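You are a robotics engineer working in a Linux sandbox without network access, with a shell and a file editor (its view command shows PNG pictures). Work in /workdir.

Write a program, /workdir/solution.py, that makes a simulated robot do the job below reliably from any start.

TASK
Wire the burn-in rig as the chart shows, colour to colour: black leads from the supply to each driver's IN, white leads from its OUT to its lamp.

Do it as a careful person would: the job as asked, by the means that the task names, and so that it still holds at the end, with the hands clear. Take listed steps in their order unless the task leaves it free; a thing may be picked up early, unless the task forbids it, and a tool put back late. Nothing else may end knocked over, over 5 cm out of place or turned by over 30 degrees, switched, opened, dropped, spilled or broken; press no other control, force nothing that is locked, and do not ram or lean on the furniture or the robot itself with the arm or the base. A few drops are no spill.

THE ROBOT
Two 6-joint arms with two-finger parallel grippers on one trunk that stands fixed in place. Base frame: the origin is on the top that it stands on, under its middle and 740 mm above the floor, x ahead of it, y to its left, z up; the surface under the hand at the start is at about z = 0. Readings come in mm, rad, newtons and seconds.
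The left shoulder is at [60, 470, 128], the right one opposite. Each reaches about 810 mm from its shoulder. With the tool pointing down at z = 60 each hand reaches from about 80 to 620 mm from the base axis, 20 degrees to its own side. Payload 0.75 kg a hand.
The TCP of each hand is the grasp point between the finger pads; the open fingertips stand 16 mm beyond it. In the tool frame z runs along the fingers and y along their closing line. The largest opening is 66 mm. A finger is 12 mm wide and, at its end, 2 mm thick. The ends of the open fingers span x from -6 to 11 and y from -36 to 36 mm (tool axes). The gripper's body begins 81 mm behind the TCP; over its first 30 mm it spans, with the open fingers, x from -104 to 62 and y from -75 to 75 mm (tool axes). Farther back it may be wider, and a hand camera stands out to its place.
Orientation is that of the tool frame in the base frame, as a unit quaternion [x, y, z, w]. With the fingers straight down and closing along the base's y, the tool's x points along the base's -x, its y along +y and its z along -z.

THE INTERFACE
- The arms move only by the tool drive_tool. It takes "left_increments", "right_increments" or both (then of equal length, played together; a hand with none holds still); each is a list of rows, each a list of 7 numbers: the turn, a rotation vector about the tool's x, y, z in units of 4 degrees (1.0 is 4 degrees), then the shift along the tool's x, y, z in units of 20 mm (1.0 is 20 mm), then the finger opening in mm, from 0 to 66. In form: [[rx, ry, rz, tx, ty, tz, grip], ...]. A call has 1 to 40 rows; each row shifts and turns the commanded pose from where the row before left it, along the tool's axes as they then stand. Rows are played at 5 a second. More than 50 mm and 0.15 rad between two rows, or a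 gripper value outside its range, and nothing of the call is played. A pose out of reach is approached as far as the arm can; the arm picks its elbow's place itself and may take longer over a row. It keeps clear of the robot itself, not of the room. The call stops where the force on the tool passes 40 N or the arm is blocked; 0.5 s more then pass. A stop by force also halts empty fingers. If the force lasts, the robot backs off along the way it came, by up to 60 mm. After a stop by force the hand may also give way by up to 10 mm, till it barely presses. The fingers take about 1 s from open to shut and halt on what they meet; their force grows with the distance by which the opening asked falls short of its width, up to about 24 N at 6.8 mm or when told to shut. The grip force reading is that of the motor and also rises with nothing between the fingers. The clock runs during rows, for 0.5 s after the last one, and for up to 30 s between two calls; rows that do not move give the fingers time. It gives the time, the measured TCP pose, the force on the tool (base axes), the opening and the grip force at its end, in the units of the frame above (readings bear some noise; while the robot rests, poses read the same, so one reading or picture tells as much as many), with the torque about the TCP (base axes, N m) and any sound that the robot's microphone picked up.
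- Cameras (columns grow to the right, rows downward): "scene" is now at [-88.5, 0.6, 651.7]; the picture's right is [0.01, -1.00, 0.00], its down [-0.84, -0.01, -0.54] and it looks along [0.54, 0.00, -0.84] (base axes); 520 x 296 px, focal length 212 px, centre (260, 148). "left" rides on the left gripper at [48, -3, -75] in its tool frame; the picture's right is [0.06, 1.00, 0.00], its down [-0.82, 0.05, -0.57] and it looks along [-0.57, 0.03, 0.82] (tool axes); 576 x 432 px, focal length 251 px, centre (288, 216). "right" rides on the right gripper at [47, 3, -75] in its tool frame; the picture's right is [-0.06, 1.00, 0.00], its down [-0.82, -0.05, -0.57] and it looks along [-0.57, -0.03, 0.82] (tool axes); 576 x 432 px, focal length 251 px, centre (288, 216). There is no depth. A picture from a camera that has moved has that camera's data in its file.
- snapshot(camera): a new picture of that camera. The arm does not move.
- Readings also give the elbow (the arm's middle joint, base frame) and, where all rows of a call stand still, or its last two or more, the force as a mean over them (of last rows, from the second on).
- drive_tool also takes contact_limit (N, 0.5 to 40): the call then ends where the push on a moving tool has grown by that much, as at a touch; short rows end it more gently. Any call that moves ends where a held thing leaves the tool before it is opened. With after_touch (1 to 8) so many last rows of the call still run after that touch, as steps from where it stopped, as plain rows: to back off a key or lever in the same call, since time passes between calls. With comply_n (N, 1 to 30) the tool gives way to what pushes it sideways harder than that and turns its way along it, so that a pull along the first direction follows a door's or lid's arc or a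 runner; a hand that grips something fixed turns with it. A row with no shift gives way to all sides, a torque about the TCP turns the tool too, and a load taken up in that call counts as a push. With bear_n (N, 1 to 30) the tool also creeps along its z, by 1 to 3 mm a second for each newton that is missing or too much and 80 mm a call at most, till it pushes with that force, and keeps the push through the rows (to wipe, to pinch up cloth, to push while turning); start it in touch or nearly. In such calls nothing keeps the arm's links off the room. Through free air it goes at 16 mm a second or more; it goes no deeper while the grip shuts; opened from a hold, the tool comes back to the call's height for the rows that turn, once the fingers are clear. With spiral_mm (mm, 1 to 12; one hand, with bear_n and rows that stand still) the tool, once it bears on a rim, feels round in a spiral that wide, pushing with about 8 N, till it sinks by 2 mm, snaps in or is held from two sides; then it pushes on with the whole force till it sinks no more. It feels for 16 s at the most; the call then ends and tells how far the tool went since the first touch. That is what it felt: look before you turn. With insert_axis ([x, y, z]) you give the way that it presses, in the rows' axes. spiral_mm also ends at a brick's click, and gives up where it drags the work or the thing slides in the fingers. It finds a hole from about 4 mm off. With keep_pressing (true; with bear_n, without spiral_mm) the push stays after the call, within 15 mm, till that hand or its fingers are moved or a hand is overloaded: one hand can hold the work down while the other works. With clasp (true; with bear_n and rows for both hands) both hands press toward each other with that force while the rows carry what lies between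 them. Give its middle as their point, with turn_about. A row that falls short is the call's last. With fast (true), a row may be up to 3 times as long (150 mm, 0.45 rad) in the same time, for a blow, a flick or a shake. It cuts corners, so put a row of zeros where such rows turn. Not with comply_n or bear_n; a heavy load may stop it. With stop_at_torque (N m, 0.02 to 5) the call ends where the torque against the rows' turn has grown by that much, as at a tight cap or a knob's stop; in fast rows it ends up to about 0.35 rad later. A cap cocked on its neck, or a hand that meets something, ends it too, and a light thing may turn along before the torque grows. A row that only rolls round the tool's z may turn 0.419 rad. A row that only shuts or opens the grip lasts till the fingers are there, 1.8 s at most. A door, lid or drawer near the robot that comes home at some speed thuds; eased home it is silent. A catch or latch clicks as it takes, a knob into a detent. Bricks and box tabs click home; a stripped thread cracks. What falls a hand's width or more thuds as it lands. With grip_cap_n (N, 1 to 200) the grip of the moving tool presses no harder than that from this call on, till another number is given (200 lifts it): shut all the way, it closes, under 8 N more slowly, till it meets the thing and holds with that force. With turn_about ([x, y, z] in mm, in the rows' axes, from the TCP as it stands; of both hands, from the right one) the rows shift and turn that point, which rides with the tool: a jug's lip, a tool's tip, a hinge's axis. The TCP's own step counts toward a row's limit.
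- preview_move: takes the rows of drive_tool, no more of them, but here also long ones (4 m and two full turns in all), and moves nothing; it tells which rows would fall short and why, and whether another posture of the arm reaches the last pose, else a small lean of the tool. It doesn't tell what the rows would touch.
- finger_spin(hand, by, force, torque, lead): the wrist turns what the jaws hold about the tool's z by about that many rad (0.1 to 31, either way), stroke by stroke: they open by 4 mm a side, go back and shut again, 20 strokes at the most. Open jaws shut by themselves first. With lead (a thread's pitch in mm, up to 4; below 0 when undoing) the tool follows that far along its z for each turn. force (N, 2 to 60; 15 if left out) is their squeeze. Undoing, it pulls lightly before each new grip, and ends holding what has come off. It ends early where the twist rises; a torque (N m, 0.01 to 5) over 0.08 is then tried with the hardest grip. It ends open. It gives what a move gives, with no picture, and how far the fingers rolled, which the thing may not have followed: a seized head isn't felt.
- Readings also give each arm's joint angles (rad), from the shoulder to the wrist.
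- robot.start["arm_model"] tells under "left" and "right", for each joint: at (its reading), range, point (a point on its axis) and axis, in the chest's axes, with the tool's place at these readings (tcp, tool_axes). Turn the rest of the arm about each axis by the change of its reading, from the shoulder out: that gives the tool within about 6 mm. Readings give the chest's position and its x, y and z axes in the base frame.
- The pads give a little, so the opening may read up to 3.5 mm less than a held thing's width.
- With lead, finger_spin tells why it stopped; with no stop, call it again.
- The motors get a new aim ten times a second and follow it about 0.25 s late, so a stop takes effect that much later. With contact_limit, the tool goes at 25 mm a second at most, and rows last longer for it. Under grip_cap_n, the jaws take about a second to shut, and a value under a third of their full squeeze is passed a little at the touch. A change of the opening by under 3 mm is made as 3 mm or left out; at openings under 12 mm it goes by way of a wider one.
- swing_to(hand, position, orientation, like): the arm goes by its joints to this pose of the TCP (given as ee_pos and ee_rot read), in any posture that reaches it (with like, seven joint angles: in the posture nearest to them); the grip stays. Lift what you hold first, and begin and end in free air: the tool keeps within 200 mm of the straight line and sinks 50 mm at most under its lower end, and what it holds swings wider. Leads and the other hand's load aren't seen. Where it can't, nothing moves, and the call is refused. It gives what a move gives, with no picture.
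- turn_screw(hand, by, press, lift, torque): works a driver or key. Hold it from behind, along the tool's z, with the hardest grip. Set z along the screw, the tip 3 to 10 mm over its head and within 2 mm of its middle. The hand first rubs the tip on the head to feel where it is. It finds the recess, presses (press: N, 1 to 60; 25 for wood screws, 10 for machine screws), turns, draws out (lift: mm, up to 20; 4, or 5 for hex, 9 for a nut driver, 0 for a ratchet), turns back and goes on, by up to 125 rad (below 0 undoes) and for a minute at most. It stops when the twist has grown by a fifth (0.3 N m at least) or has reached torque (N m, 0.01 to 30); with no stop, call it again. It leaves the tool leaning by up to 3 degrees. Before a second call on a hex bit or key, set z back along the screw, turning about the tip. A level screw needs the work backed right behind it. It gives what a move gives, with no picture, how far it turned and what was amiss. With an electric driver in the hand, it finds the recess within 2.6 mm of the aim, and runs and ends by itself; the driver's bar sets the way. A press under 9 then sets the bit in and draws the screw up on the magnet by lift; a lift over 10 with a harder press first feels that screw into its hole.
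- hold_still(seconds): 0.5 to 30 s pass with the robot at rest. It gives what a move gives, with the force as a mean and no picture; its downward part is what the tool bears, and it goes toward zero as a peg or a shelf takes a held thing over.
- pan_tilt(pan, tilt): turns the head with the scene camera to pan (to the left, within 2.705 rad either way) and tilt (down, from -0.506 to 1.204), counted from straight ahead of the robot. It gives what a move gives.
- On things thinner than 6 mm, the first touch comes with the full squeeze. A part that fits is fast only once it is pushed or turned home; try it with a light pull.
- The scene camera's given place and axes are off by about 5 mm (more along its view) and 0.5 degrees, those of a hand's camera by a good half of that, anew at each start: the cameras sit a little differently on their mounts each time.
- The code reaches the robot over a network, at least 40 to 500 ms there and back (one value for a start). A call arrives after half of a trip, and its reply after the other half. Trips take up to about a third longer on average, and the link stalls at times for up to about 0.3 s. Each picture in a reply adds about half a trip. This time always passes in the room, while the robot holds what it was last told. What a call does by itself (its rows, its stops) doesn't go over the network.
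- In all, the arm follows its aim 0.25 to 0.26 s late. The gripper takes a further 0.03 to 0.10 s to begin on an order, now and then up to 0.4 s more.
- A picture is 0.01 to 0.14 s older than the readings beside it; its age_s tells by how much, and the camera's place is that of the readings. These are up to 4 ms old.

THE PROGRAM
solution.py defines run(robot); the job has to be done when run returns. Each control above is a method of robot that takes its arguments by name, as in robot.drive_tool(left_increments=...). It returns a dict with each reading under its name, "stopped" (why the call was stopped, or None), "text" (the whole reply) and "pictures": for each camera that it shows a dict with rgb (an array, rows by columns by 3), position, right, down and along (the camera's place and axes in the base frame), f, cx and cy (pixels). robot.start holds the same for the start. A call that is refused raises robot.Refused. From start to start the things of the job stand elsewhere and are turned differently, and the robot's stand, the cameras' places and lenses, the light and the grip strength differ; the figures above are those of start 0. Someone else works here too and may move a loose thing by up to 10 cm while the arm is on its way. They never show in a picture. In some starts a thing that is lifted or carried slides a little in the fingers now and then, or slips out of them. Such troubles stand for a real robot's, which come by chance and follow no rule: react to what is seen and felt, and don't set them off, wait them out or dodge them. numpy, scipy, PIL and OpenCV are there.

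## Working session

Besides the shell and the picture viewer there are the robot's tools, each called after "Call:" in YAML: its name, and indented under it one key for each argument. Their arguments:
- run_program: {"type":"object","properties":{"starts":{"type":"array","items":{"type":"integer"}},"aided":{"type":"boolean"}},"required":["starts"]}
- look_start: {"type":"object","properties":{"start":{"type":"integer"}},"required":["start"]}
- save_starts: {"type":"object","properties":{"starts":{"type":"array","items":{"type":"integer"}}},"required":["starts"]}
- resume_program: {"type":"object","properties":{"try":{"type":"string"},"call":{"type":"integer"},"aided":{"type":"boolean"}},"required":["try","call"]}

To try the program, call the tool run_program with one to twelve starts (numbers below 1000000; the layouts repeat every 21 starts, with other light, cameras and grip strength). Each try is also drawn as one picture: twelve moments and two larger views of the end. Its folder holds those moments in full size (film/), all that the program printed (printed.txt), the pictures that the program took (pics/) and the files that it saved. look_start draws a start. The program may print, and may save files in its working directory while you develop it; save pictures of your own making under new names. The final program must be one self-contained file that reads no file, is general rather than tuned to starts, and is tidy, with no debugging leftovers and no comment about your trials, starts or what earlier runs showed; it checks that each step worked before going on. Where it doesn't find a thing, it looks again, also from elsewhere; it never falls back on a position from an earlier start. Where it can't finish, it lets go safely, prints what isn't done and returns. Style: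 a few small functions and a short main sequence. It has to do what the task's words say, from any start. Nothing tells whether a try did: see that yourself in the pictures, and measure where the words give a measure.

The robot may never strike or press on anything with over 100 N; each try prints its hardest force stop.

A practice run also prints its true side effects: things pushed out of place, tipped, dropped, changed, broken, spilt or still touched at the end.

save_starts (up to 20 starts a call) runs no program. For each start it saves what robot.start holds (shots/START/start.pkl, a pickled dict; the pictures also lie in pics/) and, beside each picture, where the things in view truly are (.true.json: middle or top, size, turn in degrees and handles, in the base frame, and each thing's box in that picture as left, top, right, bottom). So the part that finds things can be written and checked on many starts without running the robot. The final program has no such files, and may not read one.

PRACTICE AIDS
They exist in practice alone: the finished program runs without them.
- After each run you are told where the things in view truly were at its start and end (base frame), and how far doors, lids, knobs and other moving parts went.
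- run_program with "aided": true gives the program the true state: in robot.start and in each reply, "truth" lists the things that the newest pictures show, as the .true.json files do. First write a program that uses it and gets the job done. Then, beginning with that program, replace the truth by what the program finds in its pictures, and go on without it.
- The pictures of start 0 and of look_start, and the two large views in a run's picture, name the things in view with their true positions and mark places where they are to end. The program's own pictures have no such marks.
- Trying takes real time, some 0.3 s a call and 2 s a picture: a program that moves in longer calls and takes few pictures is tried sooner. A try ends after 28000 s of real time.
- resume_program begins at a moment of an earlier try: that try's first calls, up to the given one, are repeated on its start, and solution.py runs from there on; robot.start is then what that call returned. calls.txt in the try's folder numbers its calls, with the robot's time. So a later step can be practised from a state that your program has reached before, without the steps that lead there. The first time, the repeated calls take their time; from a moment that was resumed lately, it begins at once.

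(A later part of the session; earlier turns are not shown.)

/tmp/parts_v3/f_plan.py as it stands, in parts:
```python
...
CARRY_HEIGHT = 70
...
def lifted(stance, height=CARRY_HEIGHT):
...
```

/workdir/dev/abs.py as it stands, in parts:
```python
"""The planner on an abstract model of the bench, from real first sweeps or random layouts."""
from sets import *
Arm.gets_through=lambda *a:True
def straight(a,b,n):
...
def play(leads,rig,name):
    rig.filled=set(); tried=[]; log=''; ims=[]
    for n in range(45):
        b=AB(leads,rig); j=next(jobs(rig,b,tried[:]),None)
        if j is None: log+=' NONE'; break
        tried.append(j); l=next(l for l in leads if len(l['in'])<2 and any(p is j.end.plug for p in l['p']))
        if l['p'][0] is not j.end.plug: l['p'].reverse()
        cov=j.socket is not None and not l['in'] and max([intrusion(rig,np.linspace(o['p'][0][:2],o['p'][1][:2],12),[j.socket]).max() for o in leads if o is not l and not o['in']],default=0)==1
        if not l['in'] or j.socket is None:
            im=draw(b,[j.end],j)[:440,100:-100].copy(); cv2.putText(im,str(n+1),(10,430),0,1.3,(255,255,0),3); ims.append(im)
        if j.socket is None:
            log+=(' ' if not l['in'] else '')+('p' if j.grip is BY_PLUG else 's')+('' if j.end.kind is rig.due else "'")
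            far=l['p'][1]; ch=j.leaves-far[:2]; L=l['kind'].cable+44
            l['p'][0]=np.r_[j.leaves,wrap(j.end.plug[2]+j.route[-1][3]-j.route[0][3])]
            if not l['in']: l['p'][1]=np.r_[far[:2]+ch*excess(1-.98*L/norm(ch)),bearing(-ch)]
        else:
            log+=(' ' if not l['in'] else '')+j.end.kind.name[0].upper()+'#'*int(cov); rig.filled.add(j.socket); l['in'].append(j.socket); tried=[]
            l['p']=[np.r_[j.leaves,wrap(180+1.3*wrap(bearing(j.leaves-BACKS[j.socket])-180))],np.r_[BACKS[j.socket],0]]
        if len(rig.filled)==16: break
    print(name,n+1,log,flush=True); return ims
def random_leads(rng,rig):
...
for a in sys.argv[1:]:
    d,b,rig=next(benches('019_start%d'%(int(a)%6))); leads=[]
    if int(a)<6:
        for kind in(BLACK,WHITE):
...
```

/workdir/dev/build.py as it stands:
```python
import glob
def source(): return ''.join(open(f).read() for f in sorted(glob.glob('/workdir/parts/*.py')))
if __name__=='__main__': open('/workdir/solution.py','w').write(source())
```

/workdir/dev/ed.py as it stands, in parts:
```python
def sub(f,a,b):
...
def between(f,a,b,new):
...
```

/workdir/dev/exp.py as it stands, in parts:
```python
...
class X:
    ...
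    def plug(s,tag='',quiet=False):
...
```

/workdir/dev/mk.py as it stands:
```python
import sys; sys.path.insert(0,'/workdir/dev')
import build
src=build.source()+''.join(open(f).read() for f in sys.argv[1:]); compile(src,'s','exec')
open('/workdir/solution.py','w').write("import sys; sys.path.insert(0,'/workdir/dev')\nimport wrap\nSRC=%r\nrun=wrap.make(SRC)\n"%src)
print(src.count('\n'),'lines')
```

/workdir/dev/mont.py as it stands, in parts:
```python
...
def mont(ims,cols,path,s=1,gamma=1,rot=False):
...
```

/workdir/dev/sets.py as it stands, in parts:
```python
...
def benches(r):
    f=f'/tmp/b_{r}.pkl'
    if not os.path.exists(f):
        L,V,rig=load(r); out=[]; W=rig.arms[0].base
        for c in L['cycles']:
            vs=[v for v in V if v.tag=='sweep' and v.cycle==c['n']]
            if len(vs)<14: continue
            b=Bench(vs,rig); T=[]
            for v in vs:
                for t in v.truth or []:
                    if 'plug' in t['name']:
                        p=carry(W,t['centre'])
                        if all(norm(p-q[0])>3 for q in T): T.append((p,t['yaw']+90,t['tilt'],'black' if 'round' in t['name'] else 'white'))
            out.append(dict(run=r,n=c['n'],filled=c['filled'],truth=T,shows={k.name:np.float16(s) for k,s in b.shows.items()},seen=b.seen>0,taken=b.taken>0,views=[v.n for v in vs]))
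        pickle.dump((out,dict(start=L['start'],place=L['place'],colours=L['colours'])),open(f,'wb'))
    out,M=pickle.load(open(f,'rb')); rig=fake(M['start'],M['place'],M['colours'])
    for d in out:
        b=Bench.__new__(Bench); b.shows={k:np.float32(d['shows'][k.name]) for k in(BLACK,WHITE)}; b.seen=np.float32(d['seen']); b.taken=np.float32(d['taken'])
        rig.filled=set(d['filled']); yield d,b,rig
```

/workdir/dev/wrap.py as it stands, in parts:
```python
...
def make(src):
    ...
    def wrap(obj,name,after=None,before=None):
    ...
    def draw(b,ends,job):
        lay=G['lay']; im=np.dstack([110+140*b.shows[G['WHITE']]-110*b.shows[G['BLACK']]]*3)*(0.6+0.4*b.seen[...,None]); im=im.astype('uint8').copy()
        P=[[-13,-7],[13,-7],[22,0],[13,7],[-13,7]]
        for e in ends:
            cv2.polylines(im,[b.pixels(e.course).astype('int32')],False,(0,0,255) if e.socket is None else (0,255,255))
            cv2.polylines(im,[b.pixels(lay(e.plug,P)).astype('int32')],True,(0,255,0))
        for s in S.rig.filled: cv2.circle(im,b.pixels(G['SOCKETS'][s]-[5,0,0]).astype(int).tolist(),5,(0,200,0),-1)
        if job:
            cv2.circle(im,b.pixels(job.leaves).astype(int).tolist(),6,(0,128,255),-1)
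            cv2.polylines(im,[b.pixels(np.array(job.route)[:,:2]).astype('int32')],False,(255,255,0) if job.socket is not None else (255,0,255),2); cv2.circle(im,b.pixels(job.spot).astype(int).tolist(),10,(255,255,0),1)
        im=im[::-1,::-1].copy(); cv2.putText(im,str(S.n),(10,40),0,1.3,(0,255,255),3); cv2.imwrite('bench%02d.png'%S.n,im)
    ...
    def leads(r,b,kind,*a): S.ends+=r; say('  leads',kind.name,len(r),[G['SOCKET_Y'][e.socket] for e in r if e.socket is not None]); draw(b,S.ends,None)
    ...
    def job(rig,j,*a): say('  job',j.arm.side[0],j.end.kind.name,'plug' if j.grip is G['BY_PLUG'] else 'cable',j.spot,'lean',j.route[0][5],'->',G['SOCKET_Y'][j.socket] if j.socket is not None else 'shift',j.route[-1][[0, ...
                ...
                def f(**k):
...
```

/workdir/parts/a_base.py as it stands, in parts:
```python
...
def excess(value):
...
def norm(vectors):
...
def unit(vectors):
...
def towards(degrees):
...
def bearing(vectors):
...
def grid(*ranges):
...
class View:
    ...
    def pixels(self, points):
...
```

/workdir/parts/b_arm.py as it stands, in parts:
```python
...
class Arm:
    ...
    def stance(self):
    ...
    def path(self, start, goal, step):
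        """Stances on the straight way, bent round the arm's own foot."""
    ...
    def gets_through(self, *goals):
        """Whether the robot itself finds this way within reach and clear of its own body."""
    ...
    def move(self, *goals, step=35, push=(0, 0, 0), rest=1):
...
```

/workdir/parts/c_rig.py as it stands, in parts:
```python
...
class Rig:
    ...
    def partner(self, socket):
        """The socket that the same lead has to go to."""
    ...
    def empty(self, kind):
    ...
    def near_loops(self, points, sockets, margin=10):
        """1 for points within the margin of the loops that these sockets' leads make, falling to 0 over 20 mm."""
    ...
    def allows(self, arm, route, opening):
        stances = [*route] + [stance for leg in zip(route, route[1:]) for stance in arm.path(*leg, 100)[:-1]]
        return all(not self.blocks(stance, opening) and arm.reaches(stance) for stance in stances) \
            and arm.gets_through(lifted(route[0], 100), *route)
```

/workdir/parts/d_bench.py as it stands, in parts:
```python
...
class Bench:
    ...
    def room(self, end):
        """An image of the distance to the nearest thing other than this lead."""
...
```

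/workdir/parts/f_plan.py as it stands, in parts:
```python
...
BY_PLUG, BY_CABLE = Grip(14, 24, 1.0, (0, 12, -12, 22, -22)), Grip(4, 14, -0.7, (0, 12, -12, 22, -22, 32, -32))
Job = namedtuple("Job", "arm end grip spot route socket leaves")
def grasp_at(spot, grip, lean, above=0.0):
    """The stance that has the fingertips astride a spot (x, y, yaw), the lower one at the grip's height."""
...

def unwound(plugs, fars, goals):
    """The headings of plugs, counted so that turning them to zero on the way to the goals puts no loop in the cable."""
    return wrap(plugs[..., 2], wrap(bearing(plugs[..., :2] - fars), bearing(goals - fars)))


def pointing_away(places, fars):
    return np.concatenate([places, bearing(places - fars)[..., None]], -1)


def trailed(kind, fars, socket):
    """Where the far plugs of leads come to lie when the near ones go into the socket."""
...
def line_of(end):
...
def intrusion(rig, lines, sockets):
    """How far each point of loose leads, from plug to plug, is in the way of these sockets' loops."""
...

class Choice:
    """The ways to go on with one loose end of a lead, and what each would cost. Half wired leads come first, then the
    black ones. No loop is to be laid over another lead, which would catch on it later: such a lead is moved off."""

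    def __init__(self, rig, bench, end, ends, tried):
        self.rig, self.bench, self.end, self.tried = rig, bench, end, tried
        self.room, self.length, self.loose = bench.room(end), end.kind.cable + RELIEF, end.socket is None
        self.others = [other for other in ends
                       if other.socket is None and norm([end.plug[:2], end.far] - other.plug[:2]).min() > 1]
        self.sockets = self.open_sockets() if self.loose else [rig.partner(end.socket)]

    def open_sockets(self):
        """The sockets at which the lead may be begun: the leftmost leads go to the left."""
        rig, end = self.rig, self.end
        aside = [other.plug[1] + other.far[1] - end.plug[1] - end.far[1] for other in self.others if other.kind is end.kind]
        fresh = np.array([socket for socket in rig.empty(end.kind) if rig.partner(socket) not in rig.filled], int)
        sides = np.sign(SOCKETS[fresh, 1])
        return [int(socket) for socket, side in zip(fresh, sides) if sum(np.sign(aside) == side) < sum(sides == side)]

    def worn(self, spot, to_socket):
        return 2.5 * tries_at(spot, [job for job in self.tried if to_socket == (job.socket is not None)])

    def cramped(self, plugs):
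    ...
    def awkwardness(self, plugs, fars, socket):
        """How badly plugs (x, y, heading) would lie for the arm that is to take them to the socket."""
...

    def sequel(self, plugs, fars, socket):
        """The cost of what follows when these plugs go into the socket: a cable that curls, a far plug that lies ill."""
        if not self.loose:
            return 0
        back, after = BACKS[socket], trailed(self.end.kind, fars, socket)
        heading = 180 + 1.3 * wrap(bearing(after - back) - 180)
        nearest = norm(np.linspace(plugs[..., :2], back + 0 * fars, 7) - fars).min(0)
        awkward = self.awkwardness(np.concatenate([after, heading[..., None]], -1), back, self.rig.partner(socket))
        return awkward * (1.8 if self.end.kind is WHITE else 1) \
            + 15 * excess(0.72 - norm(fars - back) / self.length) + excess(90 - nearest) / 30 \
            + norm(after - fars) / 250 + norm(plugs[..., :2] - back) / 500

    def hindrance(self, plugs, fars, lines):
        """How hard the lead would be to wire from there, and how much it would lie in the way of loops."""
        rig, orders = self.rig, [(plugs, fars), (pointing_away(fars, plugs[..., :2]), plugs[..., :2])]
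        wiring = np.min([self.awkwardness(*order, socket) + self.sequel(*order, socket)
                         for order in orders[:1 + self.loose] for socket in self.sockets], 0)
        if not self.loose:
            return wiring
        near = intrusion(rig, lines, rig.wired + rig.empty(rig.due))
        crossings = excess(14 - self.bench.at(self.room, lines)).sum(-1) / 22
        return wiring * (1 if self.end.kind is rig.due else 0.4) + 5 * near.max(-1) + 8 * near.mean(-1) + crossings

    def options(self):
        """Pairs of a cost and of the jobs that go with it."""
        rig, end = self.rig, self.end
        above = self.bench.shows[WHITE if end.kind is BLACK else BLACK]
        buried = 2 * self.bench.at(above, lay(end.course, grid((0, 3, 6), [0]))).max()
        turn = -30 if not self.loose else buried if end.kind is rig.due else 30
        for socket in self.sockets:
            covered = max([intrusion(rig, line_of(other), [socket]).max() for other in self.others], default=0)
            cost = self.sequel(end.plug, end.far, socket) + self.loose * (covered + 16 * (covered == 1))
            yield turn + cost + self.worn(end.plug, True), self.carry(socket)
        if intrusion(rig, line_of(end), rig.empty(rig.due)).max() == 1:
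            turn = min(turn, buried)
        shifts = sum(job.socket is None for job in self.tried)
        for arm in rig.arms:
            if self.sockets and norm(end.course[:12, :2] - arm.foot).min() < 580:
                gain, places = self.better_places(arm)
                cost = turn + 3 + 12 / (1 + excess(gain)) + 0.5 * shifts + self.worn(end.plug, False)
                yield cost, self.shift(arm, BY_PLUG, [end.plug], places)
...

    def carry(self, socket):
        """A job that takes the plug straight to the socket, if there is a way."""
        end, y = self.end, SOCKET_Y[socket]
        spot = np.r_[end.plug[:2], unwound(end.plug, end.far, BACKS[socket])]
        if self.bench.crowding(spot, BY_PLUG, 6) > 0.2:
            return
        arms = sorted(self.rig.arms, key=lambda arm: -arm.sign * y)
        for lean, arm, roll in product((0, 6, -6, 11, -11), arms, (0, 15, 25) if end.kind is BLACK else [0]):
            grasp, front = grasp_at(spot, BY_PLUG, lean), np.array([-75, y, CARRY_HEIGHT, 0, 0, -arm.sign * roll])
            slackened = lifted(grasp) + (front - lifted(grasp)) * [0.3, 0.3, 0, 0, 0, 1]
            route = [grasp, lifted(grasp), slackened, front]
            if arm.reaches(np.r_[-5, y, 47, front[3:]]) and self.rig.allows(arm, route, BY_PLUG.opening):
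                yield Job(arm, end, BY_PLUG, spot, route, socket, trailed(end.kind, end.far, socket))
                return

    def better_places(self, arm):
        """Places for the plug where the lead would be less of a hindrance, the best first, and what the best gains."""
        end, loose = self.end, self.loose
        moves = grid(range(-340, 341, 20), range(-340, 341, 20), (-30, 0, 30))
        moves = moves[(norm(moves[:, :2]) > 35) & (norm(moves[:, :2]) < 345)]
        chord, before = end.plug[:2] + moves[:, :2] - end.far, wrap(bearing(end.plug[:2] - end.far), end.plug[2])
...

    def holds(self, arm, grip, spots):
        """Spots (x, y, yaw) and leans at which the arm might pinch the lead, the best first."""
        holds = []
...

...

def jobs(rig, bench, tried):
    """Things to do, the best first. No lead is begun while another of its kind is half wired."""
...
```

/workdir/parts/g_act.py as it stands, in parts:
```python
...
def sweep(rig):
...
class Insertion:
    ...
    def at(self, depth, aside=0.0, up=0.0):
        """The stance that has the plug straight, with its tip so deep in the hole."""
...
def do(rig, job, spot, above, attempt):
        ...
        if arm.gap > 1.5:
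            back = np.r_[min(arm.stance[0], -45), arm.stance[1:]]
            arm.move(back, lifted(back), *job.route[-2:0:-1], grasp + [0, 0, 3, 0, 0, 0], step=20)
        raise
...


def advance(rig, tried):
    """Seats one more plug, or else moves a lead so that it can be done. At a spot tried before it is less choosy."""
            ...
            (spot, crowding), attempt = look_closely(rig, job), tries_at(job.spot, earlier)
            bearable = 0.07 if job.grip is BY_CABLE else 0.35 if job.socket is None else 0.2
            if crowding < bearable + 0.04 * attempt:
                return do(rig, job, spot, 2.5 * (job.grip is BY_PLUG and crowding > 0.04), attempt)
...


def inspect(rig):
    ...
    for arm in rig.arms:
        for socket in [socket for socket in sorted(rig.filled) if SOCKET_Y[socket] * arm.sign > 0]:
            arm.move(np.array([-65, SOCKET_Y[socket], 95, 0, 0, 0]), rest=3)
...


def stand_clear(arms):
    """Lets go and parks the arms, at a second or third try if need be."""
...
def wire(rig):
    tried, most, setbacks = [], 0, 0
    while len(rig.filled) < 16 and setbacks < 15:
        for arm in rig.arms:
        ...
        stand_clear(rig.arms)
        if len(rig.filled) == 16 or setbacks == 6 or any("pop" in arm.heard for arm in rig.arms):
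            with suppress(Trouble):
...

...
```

View /workdir/dev/m0.png

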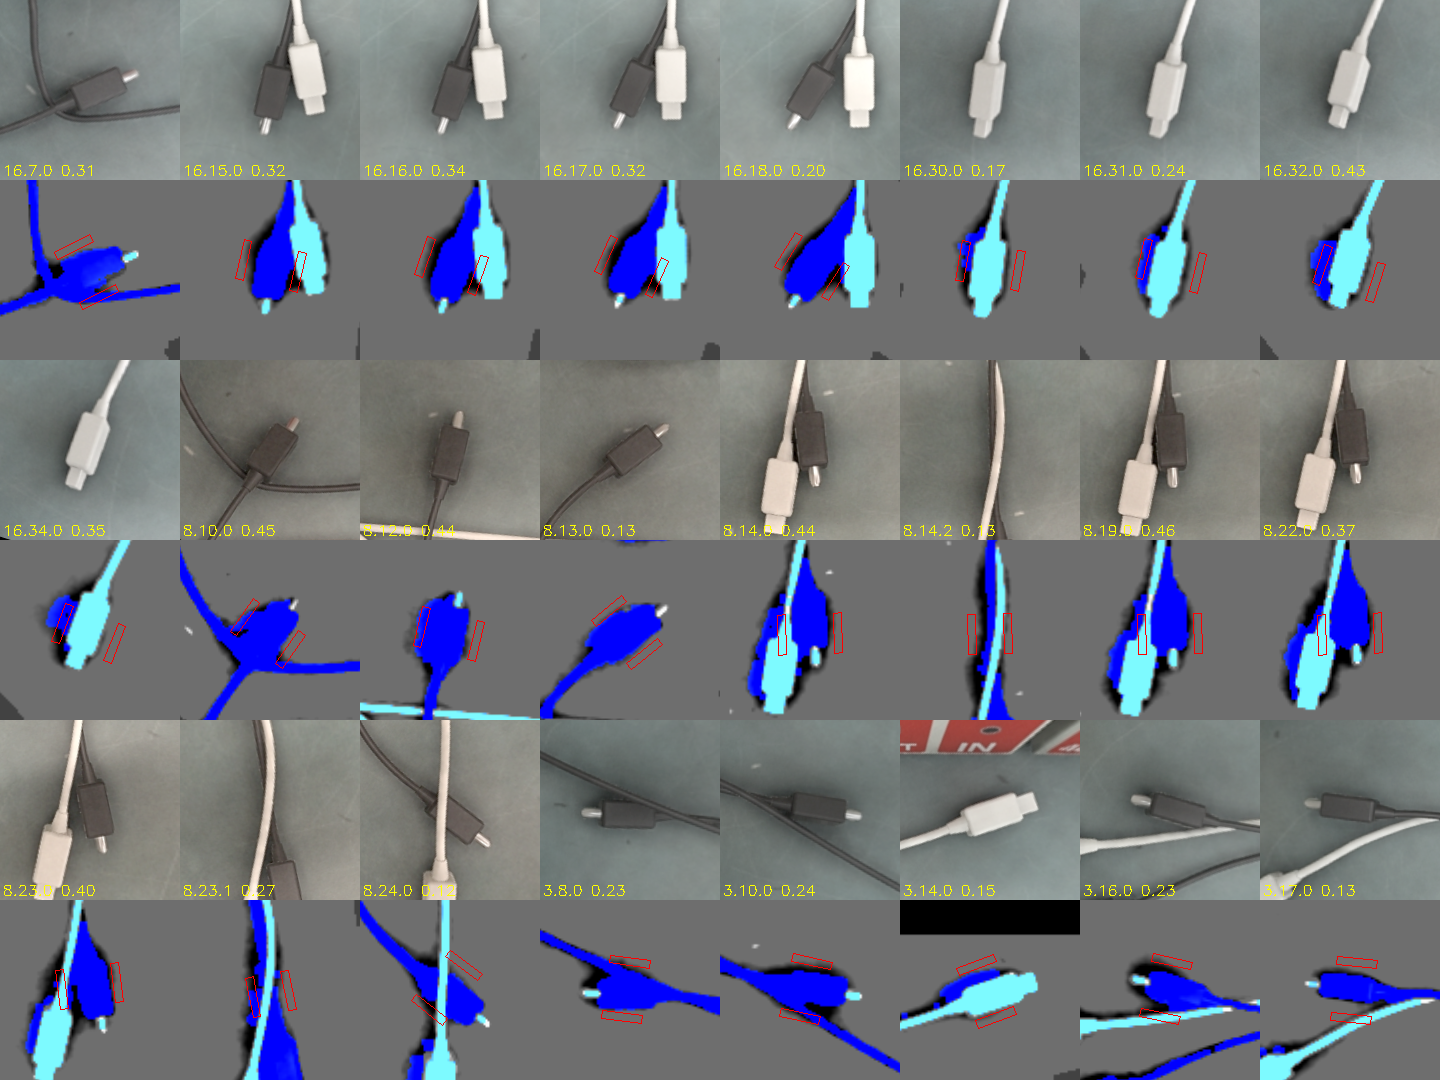

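```bash
cd /workdir && cp -r parts /tmp/parts_v4 && cat > /tmp/e2.py <<'EOF'
import sys; sys.path.insert(0,'dev')
from ed import *
between('f_plan.py','def unwound(','def pointing_away','''def hoisted(arm, kind, plug, far, yaw):
    """The stances by which a hand peels a lead off the bench till it hangs free. Backward, they lay it down."""
    route = []
    for share, rise in ((0.72, 0.58), (0.3, 0.9), (0.22, 1.12)):
        height, out = rise * (kind.cable + 2 * RELIEF), far + share * (plug[:2] - far) - arm.foot
        x, y = arm.foot + unit(out) * np.clip(norm(out), 230, 620 - 0.4 * height)
        route.append(np.r_[min(x, -90), y, height, yaw, towards(bearing(out) - yaw) * excess(height - 200) / 7])
    return route


def unwound(plugs, fars, goals):
    """The headings of plugs, counted so that turning them to zero on the way to the goals puts no loop in the cable."""
    return wrap(plugs[..., 2], wrap(bearing(plugs[..., :2] - fars), bearing(goals - fars)))


''')
between('f_plan.py','class Choice:','    def open_sockets','''class Choice:
    """The ways to go on with one loose end of a lead, and what each would cost. Half wired leads come first, then the
    black ones. Leads that cross would twist round each other, and one that lies under a loop would catch on it:
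    these are first lifted off and laid down where there is room."""

    def __init__(self, rig, bench, end, ends, tried):
        self.rig, self.bench, self.end, self.tried = rig, bench, end, tried
        self.room, self.length, self.loose = bench.room(end), end.kind.cable + RELIEF, end.socket is None
        self.others = [other for other in ends
                       if other.socket is None and norm([end.plug[:2], end.far] - other.plug[:2]).min() > 1]
        self.sockets = self.open_sockets() if self.loose else [rig.partner(end.socket)]
        self.wedged = any(norm(lay(end.plug, [[-2, -13], [-2, 13]]) - place).min() < 15
                          for other in self.others for place in (other.plug[:2], other.far))

''')
between('f_plan.py','    def sequel(','    def carry(','''    def sequel(self, plugs, fars, socket):
        """The cost of what follows when these plugs go into the socket: a cable that curls, a far plug that is dragged
        over other leads or comes to lie ill."""
        if not self.loose:
            return 0
        back, after = BACKS[socket], trailed(self.end.kind, fars, socket)
        heading = 180 + 1.3 * wrap(bearing(after - back) - 180)
        nearest = norm(np.linspace(plugs[..., :2], back + 0 * fars, 7) - fars).min(0)
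        scraped = excess(1 - self.bench.at(self.room, np.linspace(fars, after, 12)[1:]).min(0) / 12)
        awkward = self.awkwardness(np.concatenate([after, heading[..., None]], -1), back, self.rig.partner(socket))
        return awkward * (1.8 if self.end.kind is WHITE else 1) + 15 * excess(0.72 - norm(fars - back) / self.length) \\
            + excess(90 - nearest) / 30 + 3 * scraped + norm(after - fars) / 250 + norm(plugs[..., :2] - back) / 500

    def hindrance(self, plugs, fars, lines):
        """How hard the lead would be to wire from there, and how much it would be in the way of loops and leads."""
        rig, orders = self.rig, [(plugs, fars), (pointing_away(fars, plugs[..., :2]), plugs[..., :2])]
        wiring = np.min([self.awkwardness(*order, socket) + self.sequel(*order, socket)
                         for order in orders[:1 + self.loose] for socket in self.sockets], 0)
        if not self.loose:
            return wiring
        near, clear = intrusion(rig, lines, rig.wired + rig.empty(rig.due)), self.bench.at(self.room, lines)
        crossings = excess(22 - clear).sum(-1) / 60 + excess(12 - clear.min(-1)) / 2
        return wiring * (1 if self.end.kind is rig.due else 0.3) + 5 * near.max(-1) + 8 * near.mean(-1) + crossings

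    def options(self):
        """Pairs of a cost and of the jobs that go with it."""
        rig, end, line = self.rig, self.end, line_of(self.end)
        crossed = [other.kind for other in self.others if norm(line[:, None] - line_of(other)).min() < 7]
        unlike = WHITE if end.kind is BLACK else BLACK
        buried = unlike in crossed and self.bench.at(self.bench.shows[unlike], lay(end.course, grid((0, 3, 6), [0]))).max() > 0.35
        tangled, crowded = buried or end.kind in crossed, 4 * self.bench.crowding(end.plug, BY_PLUG, 6) + 40 * self.wedged
        turn = -30 if not self.loose else 0 if end.kind is rig.due else 40
        for socket in self.sockets:
            covered = max([intrusion(rig, line_of(other), [socket]).max() for other in self.others], default=0)
            cost = self.sequel(end.plug, end.far, socket) + self.loose * (covered + 18 * (covered == 1 or tangled))
            yield turn + cost + 1.5 * crowded + self.worn(end.plug, True), self.carry(socket)
        if rig.due in crossed or intrusion(rig, line, rig.empty(rig.due)).max() == 1:
            turn = min(turn, 0)
        turn += 3 + 3 * buried + self.worn(end.plug, False) + 0.7 * sum(job.socket is None for job in self.tried)
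        now = self.hindrance(end.plug, end.far, line) + 1 if self.sockets else 0
        for arm in rig.arms:
            if self.sockets and norm(end.course[:12, :2] - arm.foot).min() < 580:
                dragged = self.swings(arm)
                for grip, (cost, places), extra in ((BY_PLUG, self.lanes(arm) if self.loose else dragged, crowded),
                                                    (BY_CABLE, dragged, 2 + 2 * (end.kind is WHITE))):
                    yield turn + extra + 12 / (1 + excess(now - cost)), self.shift(arm, grip, places)

''')
sub('f_plan.py','''        if self.bench.crowding(spot, BY_PLUG, 6) > 0.2:
            return
''','')
between('f_plan.py','    def better_places(','    def holds(','''    def best(self, arm, plugs, fars, costs):
        """The least hindrance that the lead would be at one of these places, and the best places, in their order."""
        reach = norm(plugs[:, :2] - arm.foot)
        costs = costs + self.hindrance(plugs, fars, np.linspace(plugs[:, :2], fars, 32, axis=1)) + self.cramped(plugs) \\
            + excess(reach - 555) + excess(190 - reach)
        return costs.min(), [(plugs[number], fars[number]) for number in np.argsort(costs)[:40]]

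    def lanes(self, arm):
        """Where the lead might be laid down from the air."""
        plugs = grid(range(-420, -90, 15), range(-480, 481, 30), range(-170, 181, 10))
        fars = lay(plugs, [[-0.98 * (self.length + RELIEF), 0]])[:, 0]
        reach = norm(0.78 * fars + 0.22 * plugs[:, :2] - arm.foot)
        costs = self.cramped(pointing_away(fars, plugs[:, :2])) + excess(reach - 450) / 10 + excess(230 - reach) / 10
        clear = self.bench.at(self.room, np.linspace(plugs[:, :2], fars, 16)).min(0)
        likely = np.argsort(costs + excess(20 - clear) / 3 + excess(norm(plugs[:, :2] - arm.foot) - 555))[:1500]
        return self.best(arm, plugs[likely], fars[likely], costs[likely])

    def swings(self, arm):
        """Where the plug might be taken while the rest of the lead trails on the bench."""
        end, loose = self.end, self.loose
        moves = grid(range(-340, 341, 20), range(-340, 341, 20), (-30, 0, 30))
        moves = moves[(norm(moves[:, :2]) > 35) & (norm(moves[:, :2]) < (160 if loose else 345))]
        chord, before = end.plug[:2] + moves[:, :2] - end.far, wrap(bearing(end.plug[:2] - end.far), end.plug[2])
        plugs = np.column_stack([end.far + chord, wrap(bearing(chord), before) + moves[:, 2]])
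        span = norm(chord) / (self.length + RELIEF * loose)
        fars = end.far + chord * (excess(1 - 0.98 / span) * loose)[:, None]
        slack = 15 * excess(0.96 - span) if loose else 5 * excess(0.88 - span) + 200 * excess(span - 0.93)
        return self.best(arm, plugs, fars, slack + norm(moves[:, :2]) / 250 + norm(fars - end.far) / 150
                         + abs(moves[:, 2]) / 100 + abs(plugs[:, 2] - end.plug[2]) / 120)

''')
between('f_plan.py','    def holds(','def jobs(','''    def holds(self, arm, grip):
        """Spots (x, y, yaw) and leans at which the arm might pinch the lead, the best first."""
        holds = []
        for steps, spot in enumerate([self.end.plug] if grip is BY_PLUG else self.end.course[1:14]):
            crowding, swivel = self.bench.crowding(spot, grip, 6), arm.swivel(spot)
            cost = 20 * crowding + steps / 5 + self.worn(spot, False) + 2 * self.rig.near_loops(spot, self.rig.wired)
            for lean, turn in product(grip.leans, (0, 180, -180, 360, -360)):
                yaw = wrap(spot[2]) + turn
                if (grip is BY_PLUG or crowding < 0.2) and abs(swivel + arm.sign * yaw) < 170:
                    holds.append((cost + abs(lean) / 25 + abs(swivel + arm.sign * yaw) / 300, np.r_[spot[:2], yaw], lean))
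        return [hold[1:] for hold in sorted(holds, key=lambda hold: hold[0])]

    def shift(self, arm, grip, places):
        """Jobs that pinch the lead and lay it down with its plugs at one of the places."""
        end, offered, flown = self.end, [], self.loose and grip is BY_PLUG
        for spot, lean in self.holds(arm, grip):
            grasp = grasp_at(spot, grip, lean)
            up = [grasp, lifted(grasp)] + hoisted(arm, end.kind, spot, end.far, spot[2]) * flown
            if len(offered) > 1 or any(norm(spot[:2] - other) < 15 for other in offered) \\
                    or not self.rig.allows(arm, up, grip.opening):
                continue
            for place, far in places:
                turn = place[2] - end.plug[2]
                moved = np.r_[lay([*place[:2], turn], [spot[:2] - end.plug[:2]])[0], spot[2] + turn]
                if flown:
                    moved[2] = wrap(moved[2], -arm.sign * arm.swivel((moved[:2] + far) / 2))
                goal = grasp_at(moved, grip, 0 if flown else lean if grip is BY_CABLE else lean / 2, above=2.5)
                down = hoisted(arm, end.kind, moved, far, moved[2])[::-1] * flown + [lifted(goal), goal]
                if self.rig.allows(arm, up[-1:] + down, grip.opening):
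                    offered.append(spot[:2])
                    yield Job(arm, end, grip, spot, up + down, None, place[:2])
                    break


''')
sub('c_rig.py','arm.gets_through(lifted(route[0], 100), *route)','arm.gets_through(lifted(route[0], max(route[0][2], 100)), *route)')
sub('g_act.py','''            bearable = 0.07 if job.grip is BY_CABLE else 0.35 if job.socket is None else 0.2
            if crowding < bearable + 0.04 * attempt:''','''            if job.grip is BY_PLUG or crowding < 0.07 + 0.04 * attempt:''')
sub('g_act.py','if SOCKET_Y[socket] * arm.sign > 0]','if (SOCKET_Y[socket] > rig.mast[1]) == (arm.sign > 0)]')
sub('g_act.py','''            back = np.r_[min(arm.stance[0], -45), arm.stance[1:]]
            arm.move(back, lifted(back), *job.route[-2:0:-1], grasp + [0, 0, 3, 0, 0, 0], step=20)''','''            back, passed = np.r_[min(arm.stance[0], -45), arm.stance[1:]], norm(job.route - arm.stance).argmin()
            arm.move(back, lifted(back, max(back[2], CARRY_HEIGHT)), *job.route[:passed][:0:-1], lifted(grasp),
                     grasp + [0, 0, 3, 0, 0, 0], step=20)''')
sub('g_act.py','setbacks < 15','setbacks < 20')
sub('g_act.py','setbacks == 6','setbacks == 8')
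s=open('dev/wrap.py').read()
s=s.replace("cv2.circle(im,b.pixels(job.spot)","cv2.circle(im,b.pixels(job.spot)")
open('dev/wrap.py','w').write(s)
EOF
python3 /tmp/e2.py && python3 - <<'EOF'
s=open('/workdir/dev/abs.py').read()
s=s.replace("""            if not l['in']: l['p'][1]=np.r_[far""","""            if len(j.route)>4: log=log[:-1]+'f' if log[-1]=='p' else log[:-2]+"f'"; l['p'][1]=np.r_[lay(l['p'][0],[[-.98*L,0]])[0],l['p'][0][2]+180]
            elif not l['in']: l['p'][1]=np.r_[far""")
s=s.replace("next(benches('019_start%d'%(int(a)%6)))","next(benches(([f[5:] for f in sorted(glob.glob('runs/02[356]_start%s'%a)+glob.glob('runs/019_start%s'%a)) if os.path.exists(f+'/log.pkl')] or ['019_start%d'%(int(a)%6)])[-1]))").replace("if int(a)<6:","if int(a)<20 and a!='18':").replace("from sets import *","from sets import *\nimport glob,time")
s=s.replace("print(name,n+1,log,flush=True)","print(name,n+1,log,'cpu %d'%time.process_time(),flush=True)")
open('/workdir/dev/abs.py','w').write(s)
s=open('/workdir/dev/sets.py').read()
s=s.replace("for c in L['cycles']:","for c in L['cycles'][:1]:").replace("/tmp/b_{r}","/tmp/b1_{r}")
open('/workdir/dev/sets.py','w').write(s)
EOF
cd /workdir; time python3 dev/abs.py 16
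```

```text
16 22  f f f' f BB BB f' BB BB WW WW f WW WW cpu 32
real	0m31.340s
user	0m32.106s
sys	0m0.741s
```

View /tmp/abs16.png

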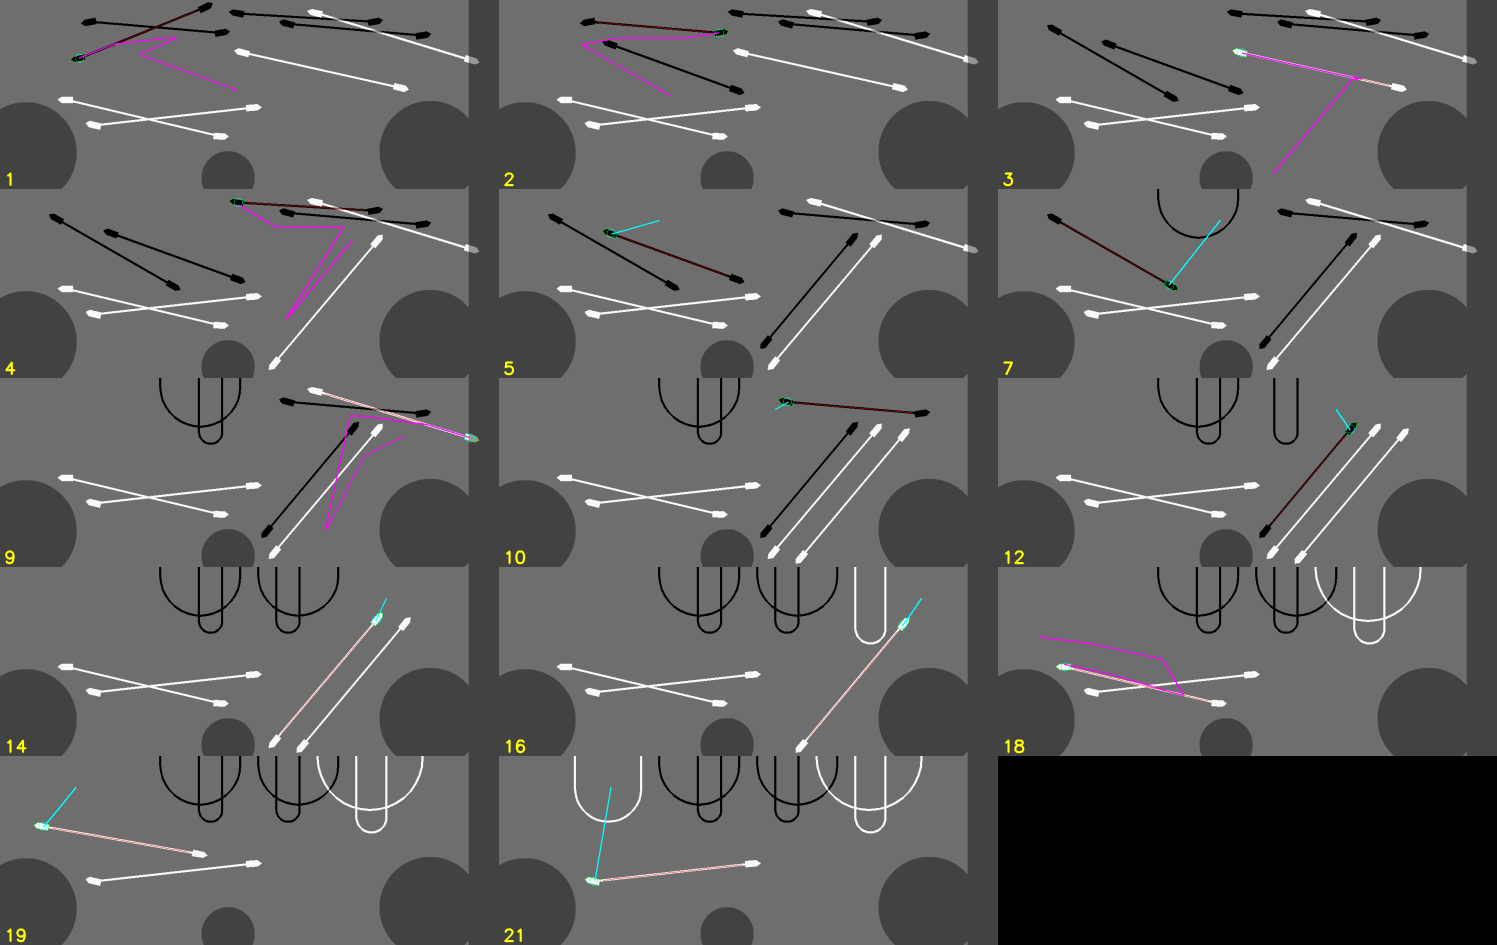

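```bash
cd /workdir && cat > dev/x_fly.py <<'EOF'


_move = Arm.move
COUNT = [0]
def filmed(self, *goals, **k):
    if len(goals) < 7:
        return _move(self, *goals, **k)
    COUNT[0] += 1
    for n, goal in enumerate(goals):
        _move(self, goal, **k)
        cv2.imwrite(f"fly{COUNT[0]}_{n}.png", self.robot.snapshot(camera="scene")["pictures"]["scene"]["rgb"][:, :, ::-1])
Arm.move = filmed
_jobs = jobs
def jobs(rig, bench, tried):
    return (job for job in _jobs(rig, bench, tried) if len(job.route) > 4)

def wire(rig):
    tried = []
    for n in range(6):
        with suppress(Trouble):
            advance(rig, tried)
        stand_clear(rig.arms)
    list(zip(range(1), jobs(rig, sweep(rig), [])))
    rig.filled = set(range(16))
EOF
python3 dev/mk.py dev/x_fly.py
```

```text
1150 lines
```

Call:
run_program:
  starts: [16,14]

```text
start 16: the program ran to its end; ended at 697 s after 463 calls; force stops 0; side effects: none; picture: runs/027_start16/film.png
truly, at the start (base frame, mm): black lead middle [336.0, 196.0, 4.0]; round plug middle [284.0, 343.0, 6.0], turned 11.0 degrees; round plug middle [400.0, 54.0, 6.0], turned -157.0 degrees; black lead middle [371.0, -181.0, 3.0]; round plug middle [386.0, -25.0, 6.0], turned -5.0 degrees; round plug middle [366.0, -336.0, 8.0], turned -172.0 degrees; black lead middle [360.0, 169.0, 3.0]; round plug middle [367.0, 319.0, 6.0], turned 15.0 degrees; round plug middle [341.0, 18.0, 6.0], turned -172.0 degrees; black lead middle [338.0, -294.0, 3.0]; round plug middle [365.0, -141.0, 6.0], turned -13.0 degrees; round plug middle [336.0, -450.0, 7.0], turned -174.0 degrees; white lead middle [146.0, 198.0, 3.0]; flat plug middle [188.0, 375.0, 6.0], turned -2.0 degrees; flat plug middle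 [106.0, 21.0, 6.0], turned -175.0 degrees; white lead middle [258.0, -217.0, 3.0]
truly, at the end (base frame, mm): black lead middle [328.0, 142.0, 11.0]; round plug middle [294.0, 222.0, 12.0], turned 26.0 degrees; round plug middle [286.0, 195.0, 9.0], turned -167.0 degrees; black lead middle [352.0, 332.0, 4.0]; round plug middle [303.0, 186.0, 8.0], turned 162.0 degrees; round plug middle [358.0, 479.0, 6.0], turned 25.0 degrees; black lead middle [360.0, 169.0, 3.0]; round plug middle [367.0, 320.0, 6.0], turned 15.0 degrees; round plug middle [341.0, 18.0, 6.0], turned -172.0 degrees; black lead middle [164.0, -122.0, 8.0]; round plug middle [249.0, -8.0, 8.0], turned -59.0 degrees; round plug middle [172.0, -266.0, 6.0], turned -155.0 degrees; white lead middle [146.0, 198.0, 3.0]; flat plug middle [188.0, 375.0, 6.0], turned -2.0 degrees; flat plug middle [106.0, 21.0, 6.0], turned -175.0 degrees; white lead middle [258.0, -217.0, 3.0]
All eight leads are plugged in.

start 14: the program ran to its end; ended at 766 s after 495 calls; force stops 0; side effects: none; picture: runs/027_start14/film.png
truly, at the start (base frame, mm): black lead middle [386.0, 151.0, 3.0]; round plug middle [383.0, 307.0, 6.0], turned 1.0 degrees; round plug middle [387.0, -5.0, 6.0], turned -179.0 degrees; black lead middle [361.0, -237.0, 3.0]; round plug middle [359.0, -81.0, 6.0], turned 0.0 degrees; round plug middle [361.0, -394.0, 7.0], turned -178.0 degrees; black lead middle [329.0, 210.0, 3.0]; round plug middle [283.0, 359.0, 6.0], turned 16.0 degrees; round plug middle [372.0, 59.0, 6.0], turned -164.0 degrees; black lead middle [368.0, -304.0, 3.0]; round plug middle [409.0, -153.0, 6.0], turned -15.0 degrees; round plug middle [325.0, -454.0, 6.0], turned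 165.0 degrees; white lead middle [149.0, 69.0, 3.0]; flat plug middle [192.0, 249.0, 6.0], turned -12.0 degrees; flat plug middle [104.0, -111.0, 6.0], turned 172.0 degrees; white lead middle [237.0, -162.0, 3.0]
truly, at the end (base frame, mm): black lead middle [312.0, 53.0, 5.0]; round plug middle [210.0, -56.0, 9.0], turned 129.0 degrees; round plug middle [327.0, 189.0, 6.0], turned 29.0 degrees; black lead middle [332.0, -328.0, 5.0]; round plug middle [360.0, -473.0, 6.0], turned 165.0 degrees; round plug middle [254.0, -196.0, 9.0], turned 32.0 degrees; black lead middle [288.0, 265.0, 5.0]; round plug middle [226.0, 127.0, 9.0], turned 147.0 degrees; round plug middle [290.0, 414.0, 6.0], turned 20.0 degrees; black lead middle [205.0, -405.0, 7.0]; round plug middle [251.0, -275.0, 7.0], turned -50.0 degrees; round plug middle [262.0, -537.0, 9.0], turned -141.0 degrees; white lead middle [149.0, 69.0, 3.0]; flat plug middle [192.0, 249.0, 6.0], turned -12.0 degrees; flat plug middle [104.0, -111.0, 6.0], turned 172.0 degrees; white lead middle [157.0, -129.0, 5.0]
All eight leads are plugged in.
```

```bash
cd /workdir && grep -v leads runs/027_start16/detail.txt | cut -c1-150 && python3 dev/benches.py 027_start16 a 1-7 && cp dev/m0.png dev/m1.png && python3 dev/benches.py 027_start14 a 1-7 && python3 - <<'EOF'
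import cv2,numpy as np
a,b=cv2.imread('/workdir/dev/m1.png'),cv2.imread('/workdir/dev/m0.png'); cv2.imwrite('/workdir/dev/m0.png',np.hstack([cv2.resize(x,None,fx=.6,fy=.6,interpolation=cv2.INTER_AREA) for x in(a,b)]))
EOF
```

```text
== cycle 1 filled 0 t 41.7 call 46 real 30
  job r black plug [-32.8  25.6  81. ] lean -22.0 -> shift [-210.   88.   90.    0.]
   close [-0.8 -1.1  3.8] crowding 0.00
   held 14.8 off [ 1.  -0.2  1.6  0.5 -0.2 -0.5]
== cycle 2 filled 0 t 98.6 call 109 real 72
  job r black plug [-53.7 -91.1  72.2] lean 0.0 -> shift [-165.3   28.    80.     0. ]
   close [-1.2  0.1  4.5] crowding 0.00
   held 12.8 off [-0.2  1.4  0.9  0.3  0.2  0.1]
== cycle 3 filled 0 t 192.1 call 172 real 117
  job l black plug [-136.1  394.5  -78. ] lean 0.0 -> shift [-195.3   -2.    80.     0. ]
   close [ 0.8 -1.7  0. ] crowding 0.00
   held 12.8 off [ 0.1 -1.2  0.6 -0.   0.5  0.1]
== cycle 4 filled 0 t 360.5 call 233 real 163
  job l black plug [-195.7   -4.4 -113.2] lean 0.0 -> shift [-194.7    2.  -100.     0. ]
   close [-0.6  1.2  0.8] crowding 0.00
   held 12.8 off [ 0.4  0.3 -0.4 -0.5  0.2  0.3]
== cycle 5 filled 0 t 457.4 call 297 real 210
  job r black plug [-163.    34.4   98.4] lean 0.0 -> shift [-165.3   28.    80.     0. ]
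   close [ 0.5 -0.4  0. ] crowding 0.00
   held 13.0 off [-0.4  0.2 -1.3 -0.1 -0.   0.1]
== cycle 6 filled 0 t 478.9 call 362 real 254
  job l black plug [-208.5   95.9 -101. ] lean 0.0 -> shift [-120.3  238.    80.     0. ]
   close [-2.5 -4.1  2.2] crowding 0.00
   held 12.8 off [ 0.3 -1.1 -0.3  0.1  0.3  0.2]
== cycle 7 filled 0 t 648.1 call 429 real 311
end real 331 cpu 51
```

View /workdir/dev/m0.png

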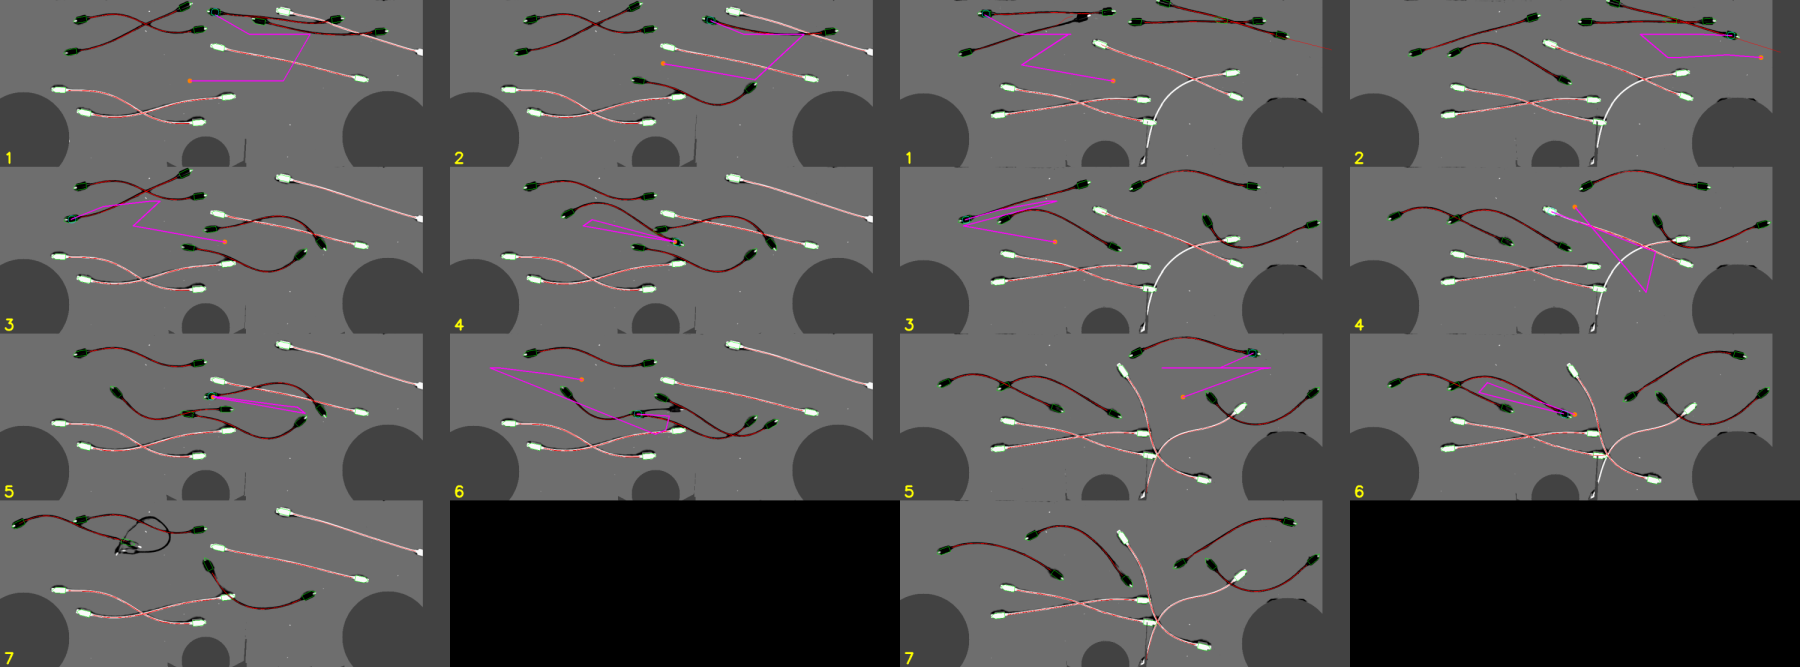

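```bash
cd /workdir && python3 - <<'EOF'
import sys,glob; sys.path.insert(0,'dev')
from mont import *
fs=[f'runs/027_start14/fly{k}_{n}.png' for k in(1,4) for n in range(9)]
ims=[cv2.imread(f)[:,:,::-1] for f in fs]
mont(ims,3,'dev/m0.png',1)
EOF
```

```text
(no output)
```

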